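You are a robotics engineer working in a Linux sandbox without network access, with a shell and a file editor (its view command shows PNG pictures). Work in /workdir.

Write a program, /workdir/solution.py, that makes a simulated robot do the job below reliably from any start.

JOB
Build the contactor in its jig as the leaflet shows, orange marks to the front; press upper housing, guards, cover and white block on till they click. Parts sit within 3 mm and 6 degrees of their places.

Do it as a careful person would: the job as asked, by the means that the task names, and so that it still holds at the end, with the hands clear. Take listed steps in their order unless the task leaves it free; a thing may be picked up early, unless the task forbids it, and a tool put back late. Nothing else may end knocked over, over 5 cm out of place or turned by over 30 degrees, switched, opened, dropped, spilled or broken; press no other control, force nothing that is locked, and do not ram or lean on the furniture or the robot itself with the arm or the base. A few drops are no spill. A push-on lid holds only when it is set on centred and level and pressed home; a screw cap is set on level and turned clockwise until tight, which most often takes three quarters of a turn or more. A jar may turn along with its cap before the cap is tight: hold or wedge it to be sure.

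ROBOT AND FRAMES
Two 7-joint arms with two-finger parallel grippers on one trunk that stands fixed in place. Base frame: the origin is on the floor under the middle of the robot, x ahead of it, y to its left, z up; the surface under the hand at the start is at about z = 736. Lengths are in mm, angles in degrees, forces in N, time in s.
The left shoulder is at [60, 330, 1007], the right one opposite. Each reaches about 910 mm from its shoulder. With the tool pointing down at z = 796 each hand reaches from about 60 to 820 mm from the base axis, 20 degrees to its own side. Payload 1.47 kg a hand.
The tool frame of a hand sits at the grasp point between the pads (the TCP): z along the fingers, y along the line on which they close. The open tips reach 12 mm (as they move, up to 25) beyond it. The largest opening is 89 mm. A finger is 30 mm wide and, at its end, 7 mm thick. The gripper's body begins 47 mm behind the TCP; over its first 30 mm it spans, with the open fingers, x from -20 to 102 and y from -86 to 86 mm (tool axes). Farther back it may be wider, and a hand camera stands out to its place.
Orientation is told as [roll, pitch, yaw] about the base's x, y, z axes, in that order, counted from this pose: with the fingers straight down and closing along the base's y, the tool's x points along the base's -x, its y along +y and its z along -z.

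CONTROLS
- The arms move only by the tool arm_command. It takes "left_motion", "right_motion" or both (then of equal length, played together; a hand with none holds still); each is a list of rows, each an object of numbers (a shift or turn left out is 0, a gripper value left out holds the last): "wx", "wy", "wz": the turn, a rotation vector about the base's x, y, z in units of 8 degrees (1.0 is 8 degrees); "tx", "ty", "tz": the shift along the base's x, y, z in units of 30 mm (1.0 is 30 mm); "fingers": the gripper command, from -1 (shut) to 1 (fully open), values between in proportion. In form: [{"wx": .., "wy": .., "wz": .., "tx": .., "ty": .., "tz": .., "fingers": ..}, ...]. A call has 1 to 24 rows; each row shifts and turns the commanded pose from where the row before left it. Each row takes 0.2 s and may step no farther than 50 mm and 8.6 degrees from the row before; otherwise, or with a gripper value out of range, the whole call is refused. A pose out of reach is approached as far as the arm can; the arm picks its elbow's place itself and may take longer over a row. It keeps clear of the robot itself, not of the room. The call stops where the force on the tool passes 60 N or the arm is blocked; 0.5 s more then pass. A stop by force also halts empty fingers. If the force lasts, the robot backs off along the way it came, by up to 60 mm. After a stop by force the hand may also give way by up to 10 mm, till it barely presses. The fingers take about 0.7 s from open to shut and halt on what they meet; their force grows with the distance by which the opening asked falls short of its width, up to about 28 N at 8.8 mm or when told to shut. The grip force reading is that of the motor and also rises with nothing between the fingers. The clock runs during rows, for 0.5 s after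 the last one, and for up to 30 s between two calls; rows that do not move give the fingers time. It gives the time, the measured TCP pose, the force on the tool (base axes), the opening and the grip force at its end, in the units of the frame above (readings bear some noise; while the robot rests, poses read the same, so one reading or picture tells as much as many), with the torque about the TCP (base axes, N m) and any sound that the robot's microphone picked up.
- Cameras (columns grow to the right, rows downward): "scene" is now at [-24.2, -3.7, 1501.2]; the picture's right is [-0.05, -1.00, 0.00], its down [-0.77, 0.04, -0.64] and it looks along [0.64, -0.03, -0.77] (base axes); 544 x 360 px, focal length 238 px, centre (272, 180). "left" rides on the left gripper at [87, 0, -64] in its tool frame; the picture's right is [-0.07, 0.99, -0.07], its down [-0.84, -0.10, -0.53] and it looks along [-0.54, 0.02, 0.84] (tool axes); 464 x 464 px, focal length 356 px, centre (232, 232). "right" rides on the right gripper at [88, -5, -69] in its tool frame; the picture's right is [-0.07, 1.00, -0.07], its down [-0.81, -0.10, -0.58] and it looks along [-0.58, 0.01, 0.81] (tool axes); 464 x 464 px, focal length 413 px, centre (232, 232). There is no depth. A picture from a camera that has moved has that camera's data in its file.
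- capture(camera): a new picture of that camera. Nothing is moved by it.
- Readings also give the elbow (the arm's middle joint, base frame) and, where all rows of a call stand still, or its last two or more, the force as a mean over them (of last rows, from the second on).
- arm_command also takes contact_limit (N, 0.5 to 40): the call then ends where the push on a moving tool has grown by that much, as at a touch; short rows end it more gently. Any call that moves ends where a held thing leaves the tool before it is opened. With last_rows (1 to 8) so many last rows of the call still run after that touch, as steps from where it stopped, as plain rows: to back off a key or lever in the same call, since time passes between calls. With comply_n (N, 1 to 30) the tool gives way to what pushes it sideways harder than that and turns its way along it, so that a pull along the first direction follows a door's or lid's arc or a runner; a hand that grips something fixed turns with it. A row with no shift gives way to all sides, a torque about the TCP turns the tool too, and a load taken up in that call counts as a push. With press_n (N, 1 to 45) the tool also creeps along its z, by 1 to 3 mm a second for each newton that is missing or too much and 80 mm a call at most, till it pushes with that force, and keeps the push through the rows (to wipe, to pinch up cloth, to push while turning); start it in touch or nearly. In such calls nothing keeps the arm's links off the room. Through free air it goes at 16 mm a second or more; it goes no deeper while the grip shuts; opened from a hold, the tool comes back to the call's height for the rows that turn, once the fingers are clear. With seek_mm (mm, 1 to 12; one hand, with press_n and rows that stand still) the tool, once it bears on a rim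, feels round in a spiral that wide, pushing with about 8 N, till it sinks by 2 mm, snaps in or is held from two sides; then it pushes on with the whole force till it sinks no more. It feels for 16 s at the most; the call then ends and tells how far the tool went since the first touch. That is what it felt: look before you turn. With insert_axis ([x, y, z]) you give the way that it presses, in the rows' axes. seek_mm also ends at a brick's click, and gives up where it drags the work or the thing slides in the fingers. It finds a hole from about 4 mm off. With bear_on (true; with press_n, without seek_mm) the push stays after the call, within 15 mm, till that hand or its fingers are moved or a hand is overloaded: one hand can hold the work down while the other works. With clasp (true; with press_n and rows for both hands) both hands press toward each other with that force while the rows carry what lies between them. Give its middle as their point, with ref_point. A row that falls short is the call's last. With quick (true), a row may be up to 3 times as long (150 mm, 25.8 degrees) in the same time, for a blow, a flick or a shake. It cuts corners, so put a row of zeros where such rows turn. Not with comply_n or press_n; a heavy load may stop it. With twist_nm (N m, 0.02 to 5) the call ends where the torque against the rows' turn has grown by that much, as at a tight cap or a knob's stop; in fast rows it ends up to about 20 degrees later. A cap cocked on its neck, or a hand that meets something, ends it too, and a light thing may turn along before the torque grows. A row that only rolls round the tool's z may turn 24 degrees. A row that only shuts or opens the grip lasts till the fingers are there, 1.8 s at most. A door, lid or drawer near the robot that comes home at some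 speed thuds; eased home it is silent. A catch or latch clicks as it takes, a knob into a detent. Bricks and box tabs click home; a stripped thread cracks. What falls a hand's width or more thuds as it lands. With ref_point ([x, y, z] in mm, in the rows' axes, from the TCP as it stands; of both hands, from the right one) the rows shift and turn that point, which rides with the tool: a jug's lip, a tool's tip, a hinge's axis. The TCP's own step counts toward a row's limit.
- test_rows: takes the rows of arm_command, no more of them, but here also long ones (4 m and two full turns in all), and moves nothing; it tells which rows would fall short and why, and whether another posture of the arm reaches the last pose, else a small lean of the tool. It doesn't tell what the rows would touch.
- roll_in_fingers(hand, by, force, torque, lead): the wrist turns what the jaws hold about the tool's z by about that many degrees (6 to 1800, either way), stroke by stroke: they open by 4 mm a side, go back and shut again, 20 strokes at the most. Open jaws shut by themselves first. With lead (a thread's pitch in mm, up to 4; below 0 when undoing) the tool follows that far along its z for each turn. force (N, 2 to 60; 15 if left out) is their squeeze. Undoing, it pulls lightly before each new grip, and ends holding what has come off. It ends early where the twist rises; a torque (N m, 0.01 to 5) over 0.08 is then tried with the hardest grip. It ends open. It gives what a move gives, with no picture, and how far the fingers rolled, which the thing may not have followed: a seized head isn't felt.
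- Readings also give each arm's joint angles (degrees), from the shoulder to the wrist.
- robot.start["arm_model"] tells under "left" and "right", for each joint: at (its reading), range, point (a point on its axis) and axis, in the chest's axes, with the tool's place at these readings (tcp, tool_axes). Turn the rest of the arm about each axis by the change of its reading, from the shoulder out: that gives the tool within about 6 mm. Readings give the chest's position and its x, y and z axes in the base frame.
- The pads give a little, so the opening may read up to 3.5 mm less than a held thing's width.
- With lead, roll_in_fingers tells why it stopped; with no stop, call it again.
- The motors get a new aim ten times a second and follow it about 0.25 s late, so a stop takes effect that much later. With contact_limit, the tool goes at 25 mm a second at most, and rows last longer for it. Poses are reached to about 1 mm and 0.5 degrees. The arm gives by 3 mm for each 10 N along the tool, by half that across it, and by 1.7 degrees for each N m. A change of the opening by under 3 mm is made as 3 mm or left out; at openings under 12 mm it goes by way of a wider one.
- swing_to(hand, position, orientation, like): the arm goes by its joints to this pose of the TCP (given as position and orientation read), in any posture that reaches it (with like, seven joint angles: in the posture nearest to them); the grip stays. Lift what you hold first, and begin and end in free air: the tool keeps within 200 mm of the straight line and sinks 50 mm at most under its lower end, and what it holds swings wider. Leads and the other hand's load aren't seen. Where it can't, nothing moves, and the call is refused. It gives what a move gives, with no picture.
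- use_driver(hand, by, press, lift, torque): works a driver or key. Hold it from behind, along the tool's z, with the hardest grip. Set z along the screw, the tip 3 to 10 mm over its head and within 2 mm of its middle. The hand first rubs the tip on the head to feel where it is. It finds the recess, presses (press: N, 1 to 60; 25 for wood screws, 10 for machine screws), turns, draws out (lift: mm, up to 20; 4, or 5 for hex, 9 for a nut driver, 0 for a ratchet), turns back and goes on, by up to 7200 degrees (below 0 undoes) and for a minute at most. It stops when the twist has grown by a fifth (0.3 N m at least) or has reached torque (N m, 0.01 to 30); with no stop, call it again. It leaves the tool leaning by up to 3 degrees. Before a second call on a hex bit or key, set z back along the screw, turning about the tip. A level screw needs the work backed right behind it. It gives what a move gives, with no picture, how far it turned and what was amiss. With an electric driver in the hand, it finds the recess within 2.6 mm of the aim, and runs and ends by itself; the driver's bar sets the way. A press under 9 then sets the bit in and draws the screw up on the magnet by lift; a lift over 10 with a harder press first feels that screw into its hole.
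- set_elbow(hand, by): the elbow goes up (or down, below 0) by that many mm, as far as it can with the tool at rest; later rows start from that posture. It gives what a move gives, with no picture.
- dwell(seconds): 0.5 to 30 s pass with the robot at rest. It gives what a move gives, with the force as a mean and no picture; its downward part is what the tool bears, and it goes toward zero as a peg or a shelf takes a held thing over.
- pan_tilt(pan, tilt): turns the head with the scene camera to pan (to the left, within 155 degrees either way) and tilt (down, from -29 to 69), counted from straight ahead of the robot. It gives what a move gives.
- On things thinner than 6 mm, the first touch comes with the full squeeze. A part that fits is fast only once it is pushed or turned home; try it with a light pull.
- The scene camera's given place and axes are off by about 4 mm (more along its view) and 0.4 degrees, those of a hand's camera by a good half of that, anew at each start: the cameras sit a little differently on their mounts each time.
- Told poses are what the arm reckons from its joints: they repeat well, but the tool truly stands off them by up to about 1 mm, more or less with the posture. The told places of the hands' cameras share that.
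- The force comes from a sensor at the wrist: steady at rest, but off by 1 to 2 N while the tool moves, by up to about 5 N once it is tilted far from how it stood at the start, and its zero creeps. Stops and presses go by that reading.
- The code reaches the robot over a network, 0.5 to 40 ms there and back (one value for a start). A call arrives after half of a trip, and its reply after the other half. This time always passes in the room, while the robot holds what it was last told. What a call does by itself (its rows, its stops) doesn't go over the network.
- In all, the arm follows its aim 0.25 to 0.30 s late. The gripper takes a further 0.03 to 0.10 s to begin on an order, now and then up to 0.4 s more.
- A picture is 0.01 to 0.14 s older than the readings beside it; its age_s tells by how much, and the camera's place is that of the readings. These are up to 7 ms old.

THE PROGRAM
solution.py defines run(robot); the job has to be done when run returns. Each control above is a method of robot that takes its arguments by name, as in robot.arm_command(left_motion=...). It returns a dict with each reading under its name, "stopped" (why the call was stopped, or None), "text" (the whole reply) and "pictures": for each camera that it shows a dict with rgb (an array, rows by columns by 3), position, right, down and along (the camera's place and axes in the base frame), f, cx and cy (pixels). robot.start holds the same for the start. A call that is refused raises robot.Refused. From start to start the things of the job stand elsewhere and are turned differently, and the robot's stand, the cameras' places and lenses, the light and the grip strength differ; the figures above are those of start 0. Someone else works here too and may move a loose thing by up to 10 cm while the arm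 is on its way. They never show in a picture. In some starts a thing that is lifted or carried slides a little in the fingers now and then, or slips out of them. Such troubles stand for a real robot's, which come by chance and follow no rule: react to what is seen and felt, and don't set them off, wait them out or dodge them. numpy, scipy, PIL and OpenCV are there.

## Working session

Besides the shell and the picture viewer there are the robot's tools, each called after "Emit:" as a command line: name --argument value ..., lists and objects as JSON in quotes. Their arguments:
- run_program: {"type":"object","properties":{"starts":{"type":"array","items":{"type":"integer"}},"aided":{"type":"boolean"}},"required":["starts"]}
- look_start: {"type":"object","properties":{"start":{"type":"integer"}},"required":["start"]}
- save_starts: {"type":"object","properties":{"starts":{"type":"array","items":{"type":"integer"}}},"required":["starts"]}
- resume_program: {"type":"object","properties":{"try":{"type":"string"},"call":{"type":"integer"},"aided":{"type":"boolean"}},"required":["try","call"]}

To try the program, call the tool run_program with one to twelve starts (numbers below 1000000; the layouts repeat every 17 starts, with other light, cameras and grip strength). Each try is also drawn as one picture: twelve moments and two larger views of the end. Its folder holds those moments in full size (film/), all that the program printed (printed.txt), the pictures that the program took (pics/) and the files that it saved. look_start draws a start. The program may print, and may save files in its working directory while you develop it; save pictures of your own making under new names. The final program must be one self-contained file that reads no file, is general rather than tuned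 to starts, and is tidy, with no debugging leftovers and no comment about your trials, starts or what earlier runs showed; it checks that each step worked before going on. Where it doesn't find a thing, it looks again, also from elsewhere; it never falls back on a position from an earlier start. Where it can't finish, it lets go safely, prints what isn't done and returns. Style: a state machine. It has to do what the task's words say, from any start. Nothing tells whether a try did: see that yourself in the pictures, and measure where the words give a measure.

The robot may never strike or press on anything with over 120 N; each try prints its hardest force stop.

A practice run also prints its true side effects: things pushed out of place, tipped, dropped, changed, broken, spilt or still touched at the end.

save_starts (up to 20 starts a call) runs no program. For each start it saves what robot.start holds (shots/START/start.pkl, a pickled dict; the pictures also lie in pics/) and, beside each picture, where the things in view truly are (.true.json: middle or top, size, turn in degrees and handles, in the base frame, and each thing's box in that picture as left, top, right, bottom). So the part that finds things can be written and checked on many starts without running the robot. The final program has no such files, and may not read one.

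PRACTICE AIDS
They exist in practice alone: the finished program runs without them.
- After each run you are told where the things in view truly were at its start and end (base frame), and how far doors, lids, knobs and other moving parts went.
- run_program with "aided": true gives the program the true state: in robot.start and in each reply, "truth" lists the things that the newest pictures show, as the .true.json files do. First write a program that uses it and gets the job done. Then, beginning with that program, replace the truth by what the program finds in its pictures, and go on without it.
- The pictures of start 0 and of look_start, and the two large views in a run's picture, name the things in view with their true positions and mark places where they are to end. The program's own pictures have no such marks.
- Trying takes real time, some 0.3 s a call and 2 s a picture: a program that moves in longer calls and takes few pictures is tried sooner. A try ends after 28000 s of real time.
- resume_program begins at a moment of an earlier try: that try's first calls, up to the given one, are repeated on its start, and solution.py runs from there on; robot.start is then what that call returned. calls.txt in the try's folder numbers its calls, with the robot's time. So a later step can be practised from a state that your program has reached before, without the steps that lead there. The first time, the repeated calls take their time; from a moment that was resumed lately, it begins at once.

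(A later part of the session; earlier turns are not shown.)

```bash
cd /workdir && cat src/f_job.py dev/log.py
```

```text
# ---------------------------------------------------------------- the job

SEEN, SURE = 0.3, 0.5
TRIAL_SHIFTS = [(0, 0), (2.5, 0), (-2.5, 0), (0, 2.5), (0, -2.5)]
PRESS_LOADS = (10, 20, 30, 38, 44, 48, 48)
TIPPINGS = [Z * 0, X * 90, X * -90, Y * 90, Y * -90, X * 180]
MOST_GRASPS = 10


class Stuck(Exception):
    """The job cannot go on."""


class Job:
    """The state machine. Each state is a method that returns the next state."""

    def __init__(self, robot):
        self.robot = robot
        self.arms = [Arm(robot, 'left'), Arm(robot, 'right')]
        self.arm = None
        self.scale = 0.97
        self.jig, self.trays, self.loose, self.built = None, [], [], []
        self.body = self.held = self.plan = None
        self.views = []
        self.tries = self.misses = 0

    @property
    def step(self):
        return STEPS[len(self.built)]

    @property
    def things(self):
        return [self.jig, *self.trays, *self.loose, *self.built]

    def surroundings(self, but=None):
        table = Body(TABLE, pose(Z * (self.floor - FLOOR)))
        return Surroundings([table, *(thing for thing in self.things if thing is not but)])

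    @property
    def floor(self):
        return self.jig.pose[2, 3] + FLOOR - PLATE * self.scale

    @property
    def guide(self):
        return next(body for body in [self.jig, *self.built] if body.shape is self.step.guide)

    @property
    def seat(self):
        x, y, _ = self.guide.point((*self.step.place[:2], self.guide.shape.high[2]))
        return upright(x, y, self.jig.point(self.step.place)[2], yaw_of(self.guide.pose))

    def seat_for(self, where):
        """The seat, turned the way that is nearest to a pose of the part."""
        twist = yaw_of(where) - yaw_of(self.seat)
        return self.seat @ upright(0, 0, 0, twist - wrap(twist, self.step.part.period) * (self.step.part.shape is not SPRING))

    def seats(self):
        lift = max(body.corners[:, 2].max() for body in [self.jig, *self.built]) + 10 - self.seat[2, 3]
        return [Target(0, where, lift, True) for where in same_poses(self.step.part, self.seat)]

    def stopovers(self, body):
        """Poses on the freest spot of each tray: the nearer to upright, the cheaper."""
        points, targets = self.surroundings(body).points[:, :2], []
        for tray in self.trays:
            spots = tray.point([(x, y, 0) for x in range(-80, 81, 10) for y in range(-60, 61, 10)])
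            room, spot = max(((min(70, length(points - spot[:2]).min()) - spot[0] / 20, spot) for spot in spots), key=first)
            for tipping in TIPPINGS if length(points - spot[:2]).min() > body.shape.high[:2].max() else []:
                undone = any(abs(hold.axis @ tipping) == length(tipping) for hold in PARTS[body.shape].holds)
                cost = length(tipping) / 4.5 + 10 * (not undone) + length(spot - body.middle) / 100
                targets += [Target(cost, pose(spot) @ where, 25, False) for where in spun(resting(body, tipping), 360, 30)]
        return targets

    def is_seated(self, body):
        seated = body.copy(self.seat_for(body.pose))
        miss = body.middle - seated.middle
        LOG('seated?', miss, gap(body, seated), length(turn_of((inverse(seated.pose) @ body.pose)[:3, :3])))  #dev
        return (length(miss[:2]) < 2.3 and abs(miss[2]) < 2.3 and gap(body, seated) < 4
                and length(turn_of((inverse(seated.pose) @ body.pose)[:3, :3])) < 5)

    @property
    def clicked(self):
        """Whether as many clicks have been heard as are due with the present part."""
        return sum(arm.clicks for arm in self.arms) >= sum(bool(step.part.press) for step in STEPS[:len(self.built) + 1])

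    def use(self, arm):
        if self.arm not in (None, arm):
            self.travel(self.arm.parking)
        self.arm = arm

    def travel(self, goal, **options):
        """Moves the working hand to the goal, over whatever stands on the way."""
        arm = self.arm
        line = np.linspace(arm.aim[:2, 3], goal[:2, 3], 40)
        margin = 105 + 2.5 * (180 - min(tilt_of(arm.aim), tilt_of(goal)))
        tops = [thing.corners[:, 2].max() for thing in self.things
                if length(line - thing.middle[:2]).min() < thing.shape.radius + margin]
        load = np.vstack([body.corners for body in fingers_at(20) + fingers_at(70) + [self.held] * bool(self.held)])
        rises = [max(tops, default=self.floor) + 9 - apply(end, load)[:, 2].min() for end in (arm.aim, goal)]
        vias = [arm.eased(raised(end, rise)) for end, rise in zip((arm.aim, goal), rises) if rise > 0]
        return arm.move(*vias, goal, **options)

    def look_at(self, point, distance, winding, lean=0, opening=WIDEST):
        arm, surroundings = self.arm, self.surroundings()
        tools = (arm.viewpoint(point, distance + more, winding, lean) for more in range(0, 400, 20))
        self.travel(next(tool for tool in tools if not surroundings.crowding(raised(tool, -15), opening)), opening=opening, rest=2)
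        return arm.look()

    def look_round(self, point, distance=330):
        windings = (50, 170, 290) if self.arm.winding(self.arm.aim) < 180 else (290, 170, 50)
        return [self.look_at(point, distance, winding) for winding in windings]

    def seek(self, views, body, centre):
        """Searches the pictures for a part on any of its faces. Returns its agreement and the part as it lies."""
        part, known = PARTS[body.shape], [thing for thing in [*self.loose, *self.built] if thing is not body]
        best = 0, None
        for tipping in [Z * 0, Y * 90] if body.shape is SPRING else [Z * 0, X * 90, Y * 90, X * 180]:
            attitudes = spun(resting(body, tipping), 360 if length(tipping) == 90 else 1 if body.shape is SPRING else 180)
            for level in (self.floor, self.floor - FLOOR, self.jig.pose[2, 3]):
                score, found = locate(views, body, attitudes, np.array([*centre[:2], level]), 150, known)
                if found:
                    tilted = found.copy()
                    fit(views, [(tilted, pose(found.middle), (5, 5, 5, 10, 10, 10))], known, blur=5)
                    best = max(best, (score, found), (agreement(views, tilted, known) - 0.06, tilted), key=first)
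                LOG('  seek', part.name, tipping, level, score, best[0])  #dev
                if best[0] > SURE + 0.15:
                    return best
        return best

    # ---- states

    def look_over_bench(self):
        for arm in self.arms:
            arm.move(arm.parking)
        self.robot.pan_tilt(pan=0, tilt=50)
        view = View(self.robot.capture(camera='scene')['pictures']['scene'])
        found = []
        for shape in (MAGNET_TRAY, JIG, TOP_TRAY):
            around = np.array([600, 0, 740 - shape.low[2]])
            score, body = locate([view], Body(shape, np.eye(4), self.scale), spun(), around, 500, found, rise=0)
            found.append(body)
        self.jig = found.pop(1)
        self.trays = found
        return self.calibrate

    def calibrate(self):
        is_first = self.arm is None
        tray = self.trays[is_first]
        self.use(min(self.arms, key=lambda arm: (arm.cast is not None, length(tray.middle - arm.shoulder))))
        arm, jig, views, places = self.arm, self.jig.copy(), [], []
        for distance, winding, lean in ((330, 40, 0), (215, 40, 20), (215, 150, 0), (330, 270, 15), (215, 270, 0)):
            views.append(self.look_at(jig.middle, distance, winding, lean, opening=75))
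            score, jig = locate(views[-1:], jig, [pose(rotation=jig.pose[:3, :3])], jig.pose[:3, 3], 45, rise=20, count=2)
            places.append(jig.pose[:3, 3])
        for view, place in zip(views, places):
            view.slack = places[-1] - place
        arm.cast = np.median([view.cast for view in views], 0)
        clear = face_forward(views, jig)
        for blur in (3.5, 1.5):
            fit(views, [(jig, jig.pose, (20, 20, 20, 0, 0, 10))], blur=blur, calibrate=True, scale_play=0.04)
        LOG.keep('calibrate', views, [jig])  #dev
        LOG('jig', jig.pose[:3, 3], yaw_of(jig.pose), jig.scale * 100, agreement(views, jig), clear, arm.lens[:3, 3])  #dev
        if is_first:
            self.jig, self.scale = jig, jig.scale
        else:
            arm.offset = (jig.pose - self.jig.pose)[:3, 3]
            arm.aim = pose(-arm.offset) @ arm.aim
            self.jig.scale = self.scale = (self.scale + jig.scale) / 2
        return self.survey

    def survey(self):
        is_first = not self.loose
        tray = self.trays[is_first]
        tray.pose[2, 3], tray.scale = self.floor, self.scale
        views = self.look_round(tray.point(Z * 15))
        fit(views, [(tray, tray.pose, (20, 20, 0, 0, 0, 5))], blur=12)
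        found = []
        for part in sorted((step.part for step in (STEPS[6:] if is_first else STEPS[:6])), key=lambda part: -part.shape.radius):
            score, body = locate(views, Body(part.shape, np.eye(4), self.scale), spun(period=180 if part.period > 90 else 1),
                                 tray.pose[:3, 3], 170, found, rise=0.7)
            clear = face_forward(views, body, [tray, *found]) if part.period == 360 else 0
            LOG.body('survey %.2f %.2f' % (score, clear), body)  #dev
            found.append(body)
        fit(views, [(tray, tray.pose, (20, 20, 0, 0, 0, 5))], found, blur=4)
        LOG.keep('survey', views, [tray, *found])  #dev
        self.loose += found
        return self.calibrate if is_first else self.choose

    def choose(self):
        """Picks the next part of the leaflet, and the arm that takes it."""
        if len(self.built) == len(STEPS):
            return self.finish
        LOG('=====', len(self.built), self.step.part.name, self.tries)  #dev
        self.tries += 1
        if self.tries > MOST_GRASPS:
            raise Stuck(f'the {self.step.part.name} does not go in')
        self.make_plan(self.arms, [body for body in self.loose if body.shape is self.step.part.shape])
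        self.use(self.plan.arm)
        return self.approach

    def make_plan(self, arms, bodies):
        for targets_of, limit in ((lambda body: self.seats(), 16), (self.stopovers, 80)):
            plans = [(plan_transfer(arms, body, targets_of(body), self.surroundings(body), limit), body) for body in bodies]
            if any(plan for plan, _ in plans):
                self.plan, self.body = min((option for option in plans if option[0]), key=lambda option: option[0].cost)
                LOG('plan %.1f grip %.1f' % (self.plan.cost, self.plan.grip.cost), self.plan.arm.hand, self.plan.grip.width, self.plan.opening, self.plan.grip.pose[:3, 2:].T.ravel(), self.plan.target.is_seat or 'STOPOVER')  #dev
                return
        raise Stuck(f'the {self.step.part.name} cannot be gripped where it lies')

    def approach(self):
        """Measures the part from close by."""
        arm, body = self.arm, self.body
        winding = arm.winding(self.plan.body.pose @ self.plan.grip.pose)
        aside = min((w for w in (winding - 90, winding + 90) if 25 < w < 335), key=lambda w: abs(w - arm.winding(arm.aim)))
        self.views = [self.look_at(body.middle, 205, w) for w in (aside, winding)]
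        tilt_play = 3 * (tilt_of(body.pose) > 0.01)
        fit(self.views, [(body, pose(body.middle), (4, 4, 0.7, tilt_play, tilt_play, 4))], self.things)
        LOG.body('close %.2f' % agreement(self.views, body, self.things), body)  #dev
        LOG.keep('close', self.views, [body], self.things)  #dev
        if agreement(self.views, body, self.things) < SEEN:
            return self.find
        if self.step.part.period == 360 and face_forward(self.views, body, self.things) < 0.2:
            face_forward(self.look_round(body.middle, 205), body, self.things)
        self.make_plan(self.arms, [body])
        if self.plan.arm is not arm:
            return self.choose
        return self.grasp

    def grasp(self):
        """Makes sure that the part is still there, takes it and lifts it off."""
        arm, plan, body = self.arm, self.plan, self.plan.body
        tool = body.pose @ plan.grip.pose
        height = body.corners[:, 2].max() + 5 - min(apply(tool, f.corners)[:, 2].min() for f in fingers_at(plan.grip.width))
        above = pose(height * unit(Z - tool[2, 1] * tool[:3, 1])) @ tool
        self.travel(arm.eased(raised(above, max(0, arm.aim[2, 3] - above[2, 3] - 20))), opening=plan.opening)
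        if arm.move(above, step=5, contact_limit=5):
            return self.let_go
        view, seen = arm.look(), body.copy()
        fit([view], [(seen, pose(body.middle), (2, 2, 0, 0, 0, 2))], blur=3)
        LOG('hover %.2f' % agreement([view], seen), seen.middle - body.middle, (inverse(above) @ arm.tool)[:3, 3])  #dev
        LOG.keep('hover', [view], [seen])  #dev
        if agreement([view], seen, [thing for thing in self.things if thing is not self.body]) < 0.2 or gap(seen, body) > 4:
            return self.choose
        arm.feel(tool, step=2.5)
        where = inverse(arm.tool) @ body.pose
        LOG('grasp', (inverse(tool) @ arm.tool)[:3, 3])  #dev
        if length((tool - arm.tool)[:3, 3]) > 3:
            return self.let_go
        arm.set_opening(plan.grip.width - 12)
        LOG('grip', arm.opening - plan.grip.width)  #dev
        if not self.holding:
            return self.let_go
        self.loose.remove(self.body)
        self.held = Body(body.shape, where, self.scale, riding=True)
        self.held.pose = pose(Y * (self.held.copy(inverse(plan.grip.pose)).middle - self.held.middle)) @ where
        self.misses = 0
        LOG.sabotage('lift')  #dev
        return self.dropped if arm.move(raised(above, 15), step=10, rest=0) else self.carry

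    @property
    def holding(self):
        return abs(self.arm.opening - self.plan.grip.width) < 2.5

    def carry(self):
        target = self.plan.target
        goal = raised(target.pose @ inverse(self.held.pose), target.lift)
        LOG.sabotage('carry', goal)  #dev
        if not self.holding or self.travel(goal, step=30, rest=2) or not self.holding:
            return self.dropped
        return self.align if target.is_seat else self.set_down

    def align(self):
        """Measures the part in the fingers and its guide below in one picture."""
        arm, held, guide = self.arm, self.held, self.guide
        view, seen, expected = arm.look(), held.copy(), guide.pose
        fit([view], [(seen, pose(Z * 15), (3, 0.5, 0.4, 1, 4, 1)), (guide, expected, (2, 2, 0.3, 0, 0, 2))], self.built, blur=4)
        LOG('align %.2f %.2f' % (agreement([view], seen), agreement([view], guide, [seen, *self.built])), (seen.pose - held.pose)[:3, 3], turn_of((seen.pose @ inverse(held.pose))[:3, :3]), 'guide', (inverse(expected) @ guide.pose)[:3, 3])  #dev
        LOG.body('held', held.copy(arm.tool @ seen.pose))  #dev
        LOG.keep('align', [view], [seen, guide], self.built, prior=held.pose, guide=expected)  #dev
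        guide.pose = blend(expected, guide.pose, np.clip(1.3 * agreement([view], guide, [seen, *self.built]), 0, 1))
        held.pose = blend(held.pose, seen.pose, np.clip(agreement([view], seen), 0, 1))
        return self.insert

    def insert(self):
        """Lowers the part into its seat, and lets go only once it is down."""
        arm, held = self.arm, self.held
        seat = self.seat_for(arm.tool @ held.pose)
        tool = seat @ inverse(held.pose)
        tool = LOG.spoil(tool)  #dev
        tool = pose(turn(Z * heading_of(tool))[:, :2] @ TRIAL_SHIFTS[self.misses]) @ tool
        is_down = self.lower(tool)
        if not self.holding:
            return self.dropped
        if not is_down:
            self.misses += 1
            arm.move(raised(arm.aim, self.step.part.lead), step=5)
            return self.carry if self.misses < len(TRIAL_SHIFTS) else self.take_back
        LOG('insert', self.misses, (inverse(seat) @ arm.tool @ held.pose)[:3, 3])  #dev
        self.release(seat, 5)
        return self.inspect

    def lower(self, tool):
        """Lowers the held part toward a tool pose and lets the lead-ins guide it. Returns whether it got there."""
        arm, lead, level = self.arm, self.step.part.lead, tool[2, 3]
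        arm.move(raised(tool, self.plan.target.lift), raised(tool, lead + 3), step=4, contact_limit=5)
        unloaded = arm.read('force')
        for _ in range(4):
            arm.feel(raised(tool, -3), step=1.2)
            touch = arm.tool[2, 3]
            LOG('  lower', (arm.tool - tool)[:3, 3])  #dev
            if touch < level + 1 or not self.holding:
                break
            for load in (4, 7, 9, 9, 9):
                if arm.bear(apply(arm.tool, self.held.pose[:3, 3]), unloaded + Z * load) or arm.tool[2, 3] < touch - 1.2:
                    break
            tool = pose((*arm.tool[:2, 3], level), tool[:3, :3])
            arm.move(raised(tool, arm.tool[2, 3] - level), loaded=True)
            if arm.tool[2, 3] > touch - 0.4:
                break
        return arm.tool[2, 3] < level + min(3, lead / 2)

    def release(self, where, gap):
        self.arm.set_opening(self.plan.grip.width + gap)
        self.body, self.held = Body(self.held.shape, where, self.scale), None
        self.loose.append(self.body)
        self.arm.move(raised(self.arm.aim, 30), step=10)

    def take_back(self):
        """Sends the held part back to a tray, to be gripped anew."""
        grip = self.plan.grip._replace(pose=inverse(self.held.pose))
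        target = plan_setting(self.arm, grip, self.stopovers(self.plan.body), self.surroundings(), 80)[1]
        self.plan = self.plan._replace(target=target or Target(0, self.plan.body.pose, 25, False))
        return self.carry

    def set_down(self):
        where = self.plan.target.pose
        self.arm.feel(raised(where @ inverse(self.held.pose), -6), limit=3)
        self.release(where, 14)
        return self.choose

    def dropped(self):
        LOG('DROPPED', self.step.part.name, self.arm.tool[:3, 3], self.arm.opening)  #dev
        if self.holding:
            raise Stuck('the arm was stopped on its way')
        self.body, self.held = Body(self.held.shape, upright(*self.arm.tool[:2, 3], self.floor, 0), self.scale), None
        self.loose.append(self.body)
        self.arm.move(raised(self.arm.aim, 40), step=10)
        return self.find

    def let_go(self):
        """Backs out of a grasp that met something else than expected."""
        self.arm.set_opening(self.plan.opening)
        self.arm.move(raised(self.arm.aim, 40), step=10)
        return self.find

    def find(self):
        """Looks for the part where it was last known, then farther off."""
        body = self.body
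        last = np.array([*body.middle[:2], self.floor + 10])
        ring = [last + turn(Z * angle) @ X * 220 for angle in range(0, 360, 60)]
        for centre in [last, *sorted((thing.middle for thing in (self.jig, *self.trays)), key=lambda p: length(p - last)), *ring]:
            self.use(min(self.arms, key=lambda arm: length(centre - arm.shoulder) - 60 * (arm is self.arm)))
            views = self.look_round(centre)
            score, found = self.seek(views, body, centre)
            LOG.keep('find', views, [found or body], [t for t in self.things if t is not body], centre=centre)  #dev
            if found: LOG.body('FIND %.2f' % score, found)  #dev
            if score > SEEN + 0.1:
                body.pose = found.pose
                return self.choose
            raise Stuck('dev')  #dev
        raise Stuck(f'the {self.step.part.name} is nowhere to be seen')

    def inspect(self):
        """Checks in two pictures that the part sits in its seat."""
        arm, body = self.arm, self.body
        winding = arm.winding(arm.aim)
        views = [self.look_at(body.middle, 205, w) for w in (winding, winding + np.copysign(90, 180 - winding))]
        fit(views, [(body, pose(body.middle), (3, 3, 3, 3, 3, 3))], self.things)
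        score = agreement(views, body, self.things)
        if self.step.part.period == 360:
            face_forward(views, body, self.things)
        LOG.body('built %.2f' % score, body)  #dev
        LOG.keep('inspect', views, [body], self.things)  #dev
        if score < SEEN:
            return self.find
        if not self.is_seated(body):
            return self.choose
        if not self.clicked:
            return self.press
        self.loose.remove(body)
        self.built.append(body)
        self.tries = 0
        return self.choose

    def press(self):
        """Presses the part straight down, harder and harder, until it clicks."""
        body, press = self.body, self.step.part.press
        self.tries += 3
        if self.tries > MOST_GRASPS + 3:
            raise Stuck(f'the {self.step.part.name} does not click')
        arm, tool = plan_press(self.arms, body, self.arm)
        self.use(arm)
        self.travel(raised(tool, 22), opening=press.opening * self.scale, rest=3)
        unloaded = arm.read('force')
        arm.feel(raised(tool, -5), limit=3)
        LOG('top', (arm.tool - tool)[:3, 3])  #dev
        if abs(arm.tool[2, 3] - tool[2, 3]) < 4:
            for load in PRESS_LOADS:
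                if arm.bear(body.point(Z * press.height), unloaded + Z * load, firmly=True) or self.clicked:
                    break
            arm.bear(body.point(Z * press.height), unloaded, firmly=True)
        LOG('top after', (arm.tool - tool)[:3, 3], 'clicked', self.clicked)  #dev
        for _ in range(2):
            arm.move(raised(tool, 22), step=8)
        return self.inspect

    def finish(self):
        self.use(None)


def run(robot):
    robot = LOG.wrap(robot)  #dev
    job = Job(robot)
    LOG.job = job  #dev
    state = job.look_over_bench
    while state:
        state = state()


import pickle, time, traceback
np.set_printoptions(precision=1, suppress=True, linewidth=170)
NAMES = {LOWER: 'lower housing', CORE: 'laminated core', COIL: 'contactor coil', SPRING: 'return spring', ARMATURE: 'armature',
         BRIDGE: 'contact bridge', UPPER: 'upper housing', GUARD: 'terminal guard', COVER: 'arc cover', AUXILIARY: 'auxiliary block',
         JIG: 'jig', MAGNET_TRAY: 'magnet parts tray', TOP_TRAY: 'top parts tray'}
class Log:
    def __init__(s): s.f = None; s.truth = []; s.n = 0; s.k = 0; s.bears = []
    def __call__(s, *a):
        s.f.write(' '.join('%.2f' % x if isinstance(x, (float, np.floating)) else str(x) for x in a) + '\n'); s.f.flush()
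    def wrap(s, robot):
        s.f = open('log.txt', 'w'); s.keys = set(robot.start) | {'truth', 'left_mean force', 'right_mean force'} | {h + " joints allow a turn about the tool's z of" for h in ('left', 'right')}
        class R:
            def __getattr__(r, name):
                x = getattr(robot, name)
                if name in ('start', 'Refused'): return x
                def f(**k):
                    d = x(**k); s.n += 1
                    if name == 'capture':
                        s.truth = (s.truth + [d.get('truth', [])])[-3:]
                        for p in d['pictures'].values(): p['call'] = s.n; p['truth'] = d.get('truth', [])
                    return d
                return f
        return R()
    def call(s, arm, rows, options):
        d = arm.reply
        s('    #%d t%.0f' % (s.n, d['time_s']), arm.hand[0], len(rows), *options.items(), arm.read('position'), 'F', arm.read('force'), 'w', arm.opening, 'j', arm.read('joint angles').round().astype(int),
          ('TOUCH' if 'as much as was asked' in (d['stopped'] or '') else (d['stopped'] or '')[:90]), *['%s: %s' % (k, d[k]) for k in d if k not in s.keys and not k.startswith('stop')])
    def body(s, tag, b):
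        T = [t for L in s.truth[-1:] for t in L if t['name'] == NAMES[b.shape]] or [t for L in s.truth for t in L if t['name'] == NAMES[b.shape]]
        if not T: return s(tag, NAMES[b.shape], b.middle, yaw_of(b.pose), 'tilt', tilt_of(b.pose))
        t = min(T, key=lambda t: length(b.middle - t['centre']))
        s(tag, NAMES[b.shape], t['centre'], 'err', b.middle - t['centre'], wrap(yaw_of(b.pose) - t['yaw'], PARTS[b.shape].period), 'tilt', tilt_of(b.pose), t['tilt'])
    def error(s, b):
        return min([length(b.middle - t['centre']) for L in s.truth[-1:] for t in L if t['name'] == NAMES[b.shape]], default=99)
    def spoil(s, tool): return tool
    def sabotage(s, when, goal=None): pass
    def bear(s, arm, force):
        s('    # bear', force[2], arm.read('force') - force, arm.read('ft_torque').tolist(), arm.tool[:3, 3], lean_of(arm.tool), arm.reply.get('heard', ''))
    def keep(s, tag, views, bodies, hiding=(), **more):
        B = lambda L: [(NAMES[b.shape], b.pose.copy(), b.scale, b.riding) for b in L]
        s.k += 1
        pickle.dump(dict(more, tag=tag, step=len(s.job.built), views=[(v.source, v.arm.mount, v.arm.lens, v.arm.cast, v.arm.offset, v.opening) for v in views],
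                         bodies=B(bodies), hiding=B([b for b in hiding if b not in bodies])), open('k%03d_%s.pkl' % (s.k, tag), 'wb'))
LOG = Log()
_view_init = View.__init__
def _init(v, picture, arm=None):
    _view_init(v, picture, arm); v.source = picture; v.opening = arm.opening if arm else None
View.__init__ = _init
_run = run
def run(robot):
    try: _run(robot)
    except Exception: LOG(traceback.format_exc()); print(traceback.format_exc()[-600:])
    LOG('cpu', time.process_time())
```

```bash
cd /workdir; cat dev/brief.py dev/show.py dev/off.py dev/t11.py; ls runs runs/011*
```

```text
import sys,re,glob
# prints, for each run, only the steps that did not go straight through
for run in sorted(glob.glob('/workdir/runs/'+sys.argv[1]),key=lambda f:(f.split('_start')[0],int(f.split('start')[1]))):
    L=[l.rstrip() for l in open(run+'/log.txt')]
    N=int(sys.argv[2]) if len(sys.argv)>2 else 12
    print('##',run.split('/')[-1],L[-1])
    steps={}; k=-1
    for l in L:
        if l.startswith('====='): k=int(l.split()[1])
        if l.startswith('    #'):
            if 'stopped' in l or 'pop' in l or 'thud' in l: l=l.split()[0]+' '+l.split()[1]+' '+re.sub(r'.*(stopped in row \d+) \(\w+ hand\): ([^;]*).*|.*(heard.*)',r'\1 \2\3',l)[:60]
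            else: continue
        steps.setdefault(k,[]).append(re.sub(' +',' ',l).replace('[ ','[').replace('.0,',',').replace('.0]',']'))
    for k,S in steps.items():
        n=lambda t:sum(l.startswith(t) for l in S)
        if k>=0 and (n('=====')>1 or n('align')!=1 or n('top [')>1 or n('#') or n('FIND') or n('Traceback')):
            S=[re.sub(r' (lower housing|laminated core|contactor coil|return spring|armature|contact bridge|upper housing|terminal guard|arc cover|auxiliary block) \[',' [',l) for l in S if not l.startswith(('grasp','grip','held',' seek',' File',' ~',' ^',' try',' state',' raise','cpu','Trace','insert'))]
            S=[l if not l.startswith('plan') else ' '.join(l.split()[:5]+l.split()[-1:]) for l in S]
            print('  ',' | '.join(S[:N]),'...' if len(S)>N else '')
exec(open('/workdir/dev/off.py').read())
ALL=dict(SH,jig=JIG); ALL['magnet parts tray']=MAGNET_TRAY; ALL['top parts tray']=TOP_TRAY
def kept(f):
    d=pickle.load(open(f,'rb')); vs=[]; a=None
    for pic,mount,lens,cast,off,op in d['views']:
        a=a or FakeArm('x',mount); a.lens,a.cast,a.offset,a.opening=lens,cast,off,op; vs.append(View(pic,a)); vs[-1].truth=pic.get('truth',[])
    B=lambda L:[Body(ALL[n],p,s,r) for n,p,s,r in L]
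    return vs,B(d['bodies']),B(d['hiding']),d
if __name__=='__main__' and sys.argv[0].endswith('show.py'):
    # usage: show.py size cols dots pattern...
    S,cols,dots=map(int,sys.argv[1:4]); ims=[]
    for pat in sys.argv[4:]:
        for f in sorted(glob.glob('/workdir/runs/'+pat+'*.pkl')):
            vs,B,H,d=kept(f)
            for v in vs:
                im=tile(v,B,H,S=S,dots=dots,margin=1.15 if len(B)>1 else 1.5); cv2.putText(im,f.split('start')[1][:-4]+' %d'%d['step'],(3,14),0,.5,(0,255,255),1); ims.append(im)
    sheet(ims,cols,'a.png')
import os; os.environ['OMP_NUM_THREADS']='1'; os.environ['OPENBLAS_NUM_THREADS']='1'
import glob,pickle,time,sys
for _f in sorted(glob.glob('/workdir/src/[a-z]_*.py')): exec(compile(open(_f).read(),_f,'exec'))
np.set_printoptions(precision=2,suppress=True,linewidth=170)
SH={'lower housing':LOWER,'laminated core':CORE,'contactor coil':COIL,'return spring':SPRING,'armature':ARMATURE,'contact bridge':BRIDGE,'upper housing':UPPER,'terminal guard':GUARD,'arc cover':COVER,'auxiliary block':AUXILIARY}
class FakeArm:
    fingers=Arm.fingers
    def __init__(s,hand,mount): s.hand=hand; s.mount=mount; s.lens=np.eye(4); s.opening=88; s.cast=None; s.offset=np.zeros(3)
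_vi=View.__init__
def _init(s,p,a=None):
    _vi(s,p,a); s.raw=p['rgb']
View.__init__=_init
def surveys():
    return sorted(glob.glob('/workdir/runs/00[78]_start*/survey.pkl'),key=lambda f:int(f.split('start')[1].split('/')[0]))
def load(f):
    rec=pickle.load(open(f,'rb')); rec['n']=int(f.split('start')[1].split('/')[0])
    arms={h:FakeArm(h,m) for h,m in rec['mount'].items()}; V={}
    for tag,h,op,pic,tr in rec['views']:
        arms[h].opening=op; V.setdefault((tag,h),[]).append(View(pic,arms[h]))
    rec['arms']=arms; rec['V']=V
    T=list(rec['truth'].values()); rec['T']=T
    rec['floor']=np.mean([t['centre'][2]-t['size'][2]/2 for t in T if t['name'] in SH])
    a=[(t['size'][0],(SH[t['name']].high-SH[t['name']].low)[0]) for t in T if t['name'] in SH and t['size'][0]>50]
    rec['scale']=np.sum(a,0)[0]/np.sum(a,0)[1]
    return rec
def tile(v,bodies,hiding=(),S=380,gamma=.7,margin=1.15,dots=True,box=None):
    U=[];Tt=[]
    for b in bodies:
        i,w=v.edges_of(b,[*hiding,*bodies]); fr=v.frame_of(b)
        if not len(i): continue
        p=apply(fr,b.shape.points[i]*b.scale); uv=v.pixels(p)
        n=unit(v.pixels(p+.1*b.shape.tangents[i]@fr[:3,:3].T)-uv)[:,::-1]*(-1,1)
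        U.append(uv); Tt.append(v.relief(b.shape).nearest(uv,n,.8)[1])
    if not U: return cv2.resize(v.raw[...,::-1],(S,S))
    uv=np.vstack(U); tot=np.concatenate(Tt); bb=uv if box is None else np.vstack(U[:box])
    c=(bb.max(0)+bb.min(0))/2; r=(bb.max(0)-bb.min(0)).max()/2*margin; k=2*r/S
    im=cv2.warpAffine(v.raw,np.array([[k,0,c[0]-r],[0,k,c[1]-r]]),(S,S),flags=cv2.INTER_CUBIC|cv2.WARP_INVERSE_MAP)
    im=np.ascontiguousarray((255*(im[...,::-1]/255.)**gamma).astype(np.uint8))
    if dots:
        for p,t in zip((uv-c+r)/k,tot): cv2.circle(im,(int(p[0]*8),int(p[1]*8)),6,(0,255,0) if t>.3 else (0,0,255),-1,cv2.LINE_AA,3)
    return im
def sheet(ims,cols,name):
    ims=list(ims)+[ims[0]*0]*(-len(ims)%cols)
    cv2.imwrite('/workdir/view/'+name,np.vstack([np.hstack(ims[i:i+cols]) for i in range(0,len(ims),cols)]))
exec(open('/workdir/dev/off.py').read())
LAY=pickle.load(open('dev/layouts.pkl','rb')); LOG=lambda *a:0
def mk(h):
    a=Arm.__new__(Arm); a.hand=h; a.side=1 if h=='left' else -1; a.shoulder=np.array([60,330*a.side,1007.]); return a
def job(n):
    J,s,T,fl=LAY[n]; j=Job.__new__(Job); j.arms=[mk('left'),mk('right')]; j.scale=s; j.jig=Body(JIG,J,s); j.built=[]; fl=j.floor; j.arm=None
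    j.trays=[Body(MAGNET_TRAY if 'mag' in t['name'] else TOP_TRAY,upright(*t['centre'][:2],fl,t['yaw']),s) for t in T if 'parts tray' in t['name']]
    j.loose=[Body(SH[t['name']],upright(*t['centre'][:2],fl,t['yaw']),s) for t in T if t['name'] in SH]
    return j
def desc(p):
    g=p.grip.pose
    return '%s%s%.0f%s/%.0f/%.0f'%(p.arm.hand[0],'Xyz'[abs(g[:3,1]).argmax()],180-tilt_of(p.body.pose@g),'' if p.target.is_seat else '>%.0f'%(180-tilt_of(p.target.pose@g)),p.grip.cost,p.cost-p.grip.cost)
def one(n):
    j=job(n); o=[]; t0=time.time(); rng=np.random.default_rng(n)
    for k,st in enumerate(STEPS):
        B=[b for b in j.loose if b.shape is st.part.shape]
        if B:
            if len(sys.argv)>1 and (k+n)%5==0:
                b=B[0]; B=[b]; tp=TIPPINGS[rng.integers(1,6)] if b.shape is not SPRING else Y*90
                if b.shape in(CORE,GUARD,ARMATURE): tp=TIPPINGS[rng.integers(1,3)]
                b.pose=pose((*b.middle[:2],j.floor))@upright(0,0,0,yaw_of(b.pose))@resting(b,tp); o.append('\n   '+st.part.name+str(tp))
            elif len(sys.argv)>1: j.loose.remove(B[0]); j.built.append(Body(st.part.shape,j.seat,j.scale)); continue
            try:
                for _ in range(5):
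                    j.make_plan(j.arms,B); o.append(desc(j.plan))
                    if j.plan.target.is_seat: break
                    j.body.pose=j.plan.target.pose
                j.loose.remove(j.body)
            except Stuck: o.append('STUCK'); j.loose.remove(B[0])
        else: o.append('-')
        j.built.append(Body(st.part.shape,j.seat,j.scale))
    return '%2d '%n+' '.join(x.ljust(8) for x in o)+' %.0fs'%(time.time()-t0)
if __name__=='__main__' and sys.argv[0].endswith('t11.py'):
    from multiprocessing import Pool
    print(*Pool(2).map(one,sorted(LAY)[:int(sys.argv[1]) if len(sys.argv)>1 else 99]),sep='\n')
runs:
002_start1
003_start9
004_start0
006_start0
007_start11
007_start3
007_start7
008_start17
008_start18
008_start19
008_start21
008_start22
008_start23
008_start25
008_start27
008_start29
008_start32
008_start33
008_start9
009_start0
009_start5
010_start1
010_start13
010_start2
010_start5
011_start1
011_start13
011_start2
011_start7

runs/011_start1:
calls.txt
film
film.png
k001_calibrate.pkl
k002_survey.pkl
k003_calibrate.pkl
k004_survey.pkl
k005_close.pkl
k006_hover.pkl
k007_align.pkl
k008_inspect.pkl
k009_close.pkl
k010_hover.pkl
k011_align.pkl
k012_inspect.pkl
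k013_close.pkl
k014_hover.pkl
k015_align.pkl
k016_inspect.pkl
k017_close.pkl
k018_hover.pkl
k019_align.pkl
k020_inspect.pkl
k021_close.pkl
k022_hover.pkl
k023_align.pkl
k024_inspect.pkl
k025_close.pkl
k026_hover.pkl
k027_align.pkl
k028_inspect.pkl
k029_close.pkl
k030_hover.pkl
k031_align.pkl
k032_inspect.pkl
k033_inspect.pkl
k034_close.pkl
k035_hover.pkl
k036_align.pkl
k037_inspect.pkl
k038_close.pkl
k039_hover.pkl
k040_close.pkl
k041_find.pkl
k042_close.pkl
k043_hover.pkl
k044_align.pkl
k045_inspect.pkl
k046_close.pkl
k047_hover.pkl
k048_align.pkl
k049_inspect.pkl
k050_close.pkl
k051_hover.pkl
k052_align.pkl
k053_inspect.pkl
k054_inspect.pkl
k055_close.pkl
k056_hover.pkl
k057_align.pkl
k058_inspect.pkl
k059_inspect.pkl
k060_close.pkl
k061_hover.pkl
k062_align.pkl
k063_inspect.pkl
k064_inspect.pkl
k065_close.pkl
k066_hover.pkl
k067_align.pkl
k068_inspect.pkl
k069_find.pkl
k070_close.pkl
k071_find.pkl
k072_close.pkl
k073_find.pkl
k074_close.pkl
k075_find.pkl
k076_close.pkl
k077_find.pkl
log.txt
pics
printed.txt
solution.py

runs/011_start13:
calls.txt
film
film.png
k001_calibrate.pkl
k002_survey.pkl
k003_calibrate.pkl
k004_survey.pkl
k005_close.pkl
k006_hover.pkl
k007_align.pkl
k008_align.pkl
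k009_find.pkl
k010_close.pkl
k011_hover.pkl
k012_align.pkl
k013_inspect.pkl
k014_close.pkl
k015_hover.pkl
k016_align.pkl
k017_inspect.pkl
k018_close.pkl
k019_hover.pkl
k020_close.pkl
k021_find.pkl
k022_close.pkl
k023_hover.pkl
k024_align.pkl
k025_inspect.pkl
k026_close.pkl
k027_hover.pkl
k028_align.pkl
k029_inspect.pkl
k030_close.pkl
k031_hover.pkl
k032_align.pkl
k033_inspect.pkl
k034_close.pkl
k035_hover.pkl
k036_align.pkl
k037_inspect.pkl
k038_close.pkl
k039_hover.pkl
k040_align.pkl
k041_align.pkl
k042_align.pkl
k043_align.pkl
k044_align.pkl
k045_close.pkl
k046_hover.pkl
k047_align.pkl
k048_inspect.pkl
k049_inspect.pkl
k050_close.pkl
k051_hover.pkl
k052_align.pkl
k053_inspect.pkl
k054_close.pkl
k055_hover.pkl
k056_align.pkl
k057_inspect.pkl
k058_close.pkl
k059_hover.pkl
k060_align.pkl
k061_inspect.pkl
k062_close.pkl
k063_hover.pkl
k064_align.pkl
k065_inspect.pkl
k066_inspect.pkl
k067_close.pkl
k068_hover.pkl
k069_align.pkl
k070_inspect.pkl
k071_inspect.pkl
k072_close.pkl
k073_hover.pkl
k074_align.pkl
k075_align.pkl
k076_align.pkl
k077_align.pkl
k078_align.pkl
k079_close.pkl
k080_hover.pkl
k081_align.pkl
k082_inspect.pkl
k083_inspect.pkl
k084_close.pkl
k085_hover.pkl
k086_align.pkl
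k087_inspect.pkl
k088_inspect.pkl
log.txt
pics
printed.txt
solution.py

runs/011_start2:
calls.txt
film
film.png
k001_calibrate.pkl
k002_survey.pkl
k003_calibrate.pkl
k004_survey.pkl
k005_close.pkl
k006_hover.pkl
k007_align.pkl
k008_inspect.pkl
k009_close.pkl
k010_hover.pkl
k011_align.pkl
k012_inspect.pkl
k013_close.pkl
k014_hover.pkl
k015_align.pkl
k016_inspect.pkl
k017_close.pkl
k018_hover.pkl
k019_align.pkl
k020_inspect.pkl
k021_close.pkl
k022_hover.pkl
k023_align.pkl
k024_inspect.pkl
k025_close.pkl
k026_hover.pkl
k027_align.pkl
k028_inspect.pkl
k029_close.pkl
k030_hover.pkl
k031_align.pkl
k032_align.pkl
k033_align.pkl
k034_inspect.pkl
k035_inspect.pkl
k036_close.pkl
k037_hover.pkl
k038_align.pkl
k039_align.pkl
k040_align.pkl
k041_align.pkl
k042_align.pkl
k043_close.pkl
k044_hover.pkl
k045_align.pkl
k046_align.pkl
k047_align.pkl
k048_align.pkl
k049_align.pkl
k050_close.pkl
k051_hover.pkl
k052_align.pkl
k053_align.pkl
k054_align.pkl
k055_align.pkl
k056_align.pkl
k057_close.pkl
k058_hover.pkl
k059_align.pkl
k060_align.pkl
k061_align.pkl
k062_align.pkl
k063_align.pkl
k064_close.pkl
k065_hover.pkl
k066_align.pkl
k067_align.pkl
k068_align.pkl
k069_align.pkl
k070_align.pkl
k071_close.pkl
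k072_hover.pkl
k073_align.pkl
k074_align.pkl
k075_align.pkl
k076_align.pkl
k077_align.pkl
log.txt
pics
printed.txt
solution.py

runs/011_start7:
calls.txt
film
film.png
k001_calibrate.pkl
k002_survey.pkl
k003_calibrate.pkl
k004_survey.pkl
k005_close.pkl
k006_hover.pkl
k007_find.pkl
k008_close.pkl
k009_hover.pkl
k010_align.pkl
k011_align.pkl
k012_inspect.pkl
k013_close.pkl
k014_hover.pkl
k015_align.pkl
k016_inspect.pkl
k017_close.pkl
k018_hover.pkl
k019_align.pkl
k020_inspect.pkl
k021_close.pkl
k022_hover.pkl
k023_align.pkl
k024_inspect.pkl
k025_close.pkl
k026_hover.pkl
k027_align.pkl
k028_inspect.pkl
k029_close.pkl
k030_hover.pkl
k031_align.pkl
k032_inspect.pkl
k033_close.pkl
k034_hover.pkl
k035_align.pkl
k036_inspect.pkl
k037_inspect.pkl
k038_close.pkl
k039_hover.pkl
k040_align.pkl
k041_inspect.pkl
k042_close.pkl
k043_hover.pkl
k044_align.pkl
k045_inspect.pkl
k046_close.pkl
k047_hover.pkl
k048_align.pkl
k049_align.pkl
k050_inspect.pkl
k051_close.pkl
k052_hover.pkl
k053_align.pkl
k054_inspect.pkl
k055_inspect.pkl
k056_close.pkl
k057_hover.pkl
k058_align.pkl
k059_inspect.pkl
k060_close.pkl
k061_hover.pkl
k062_align.pkl
k063_inspect.pkl
k064_close.pkl
k065_hover.pkl
k066_align.pkl
k067_inspect.pkl
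k068_inspect.pkl
log.txt
pics
printed.txt
solution.py
```

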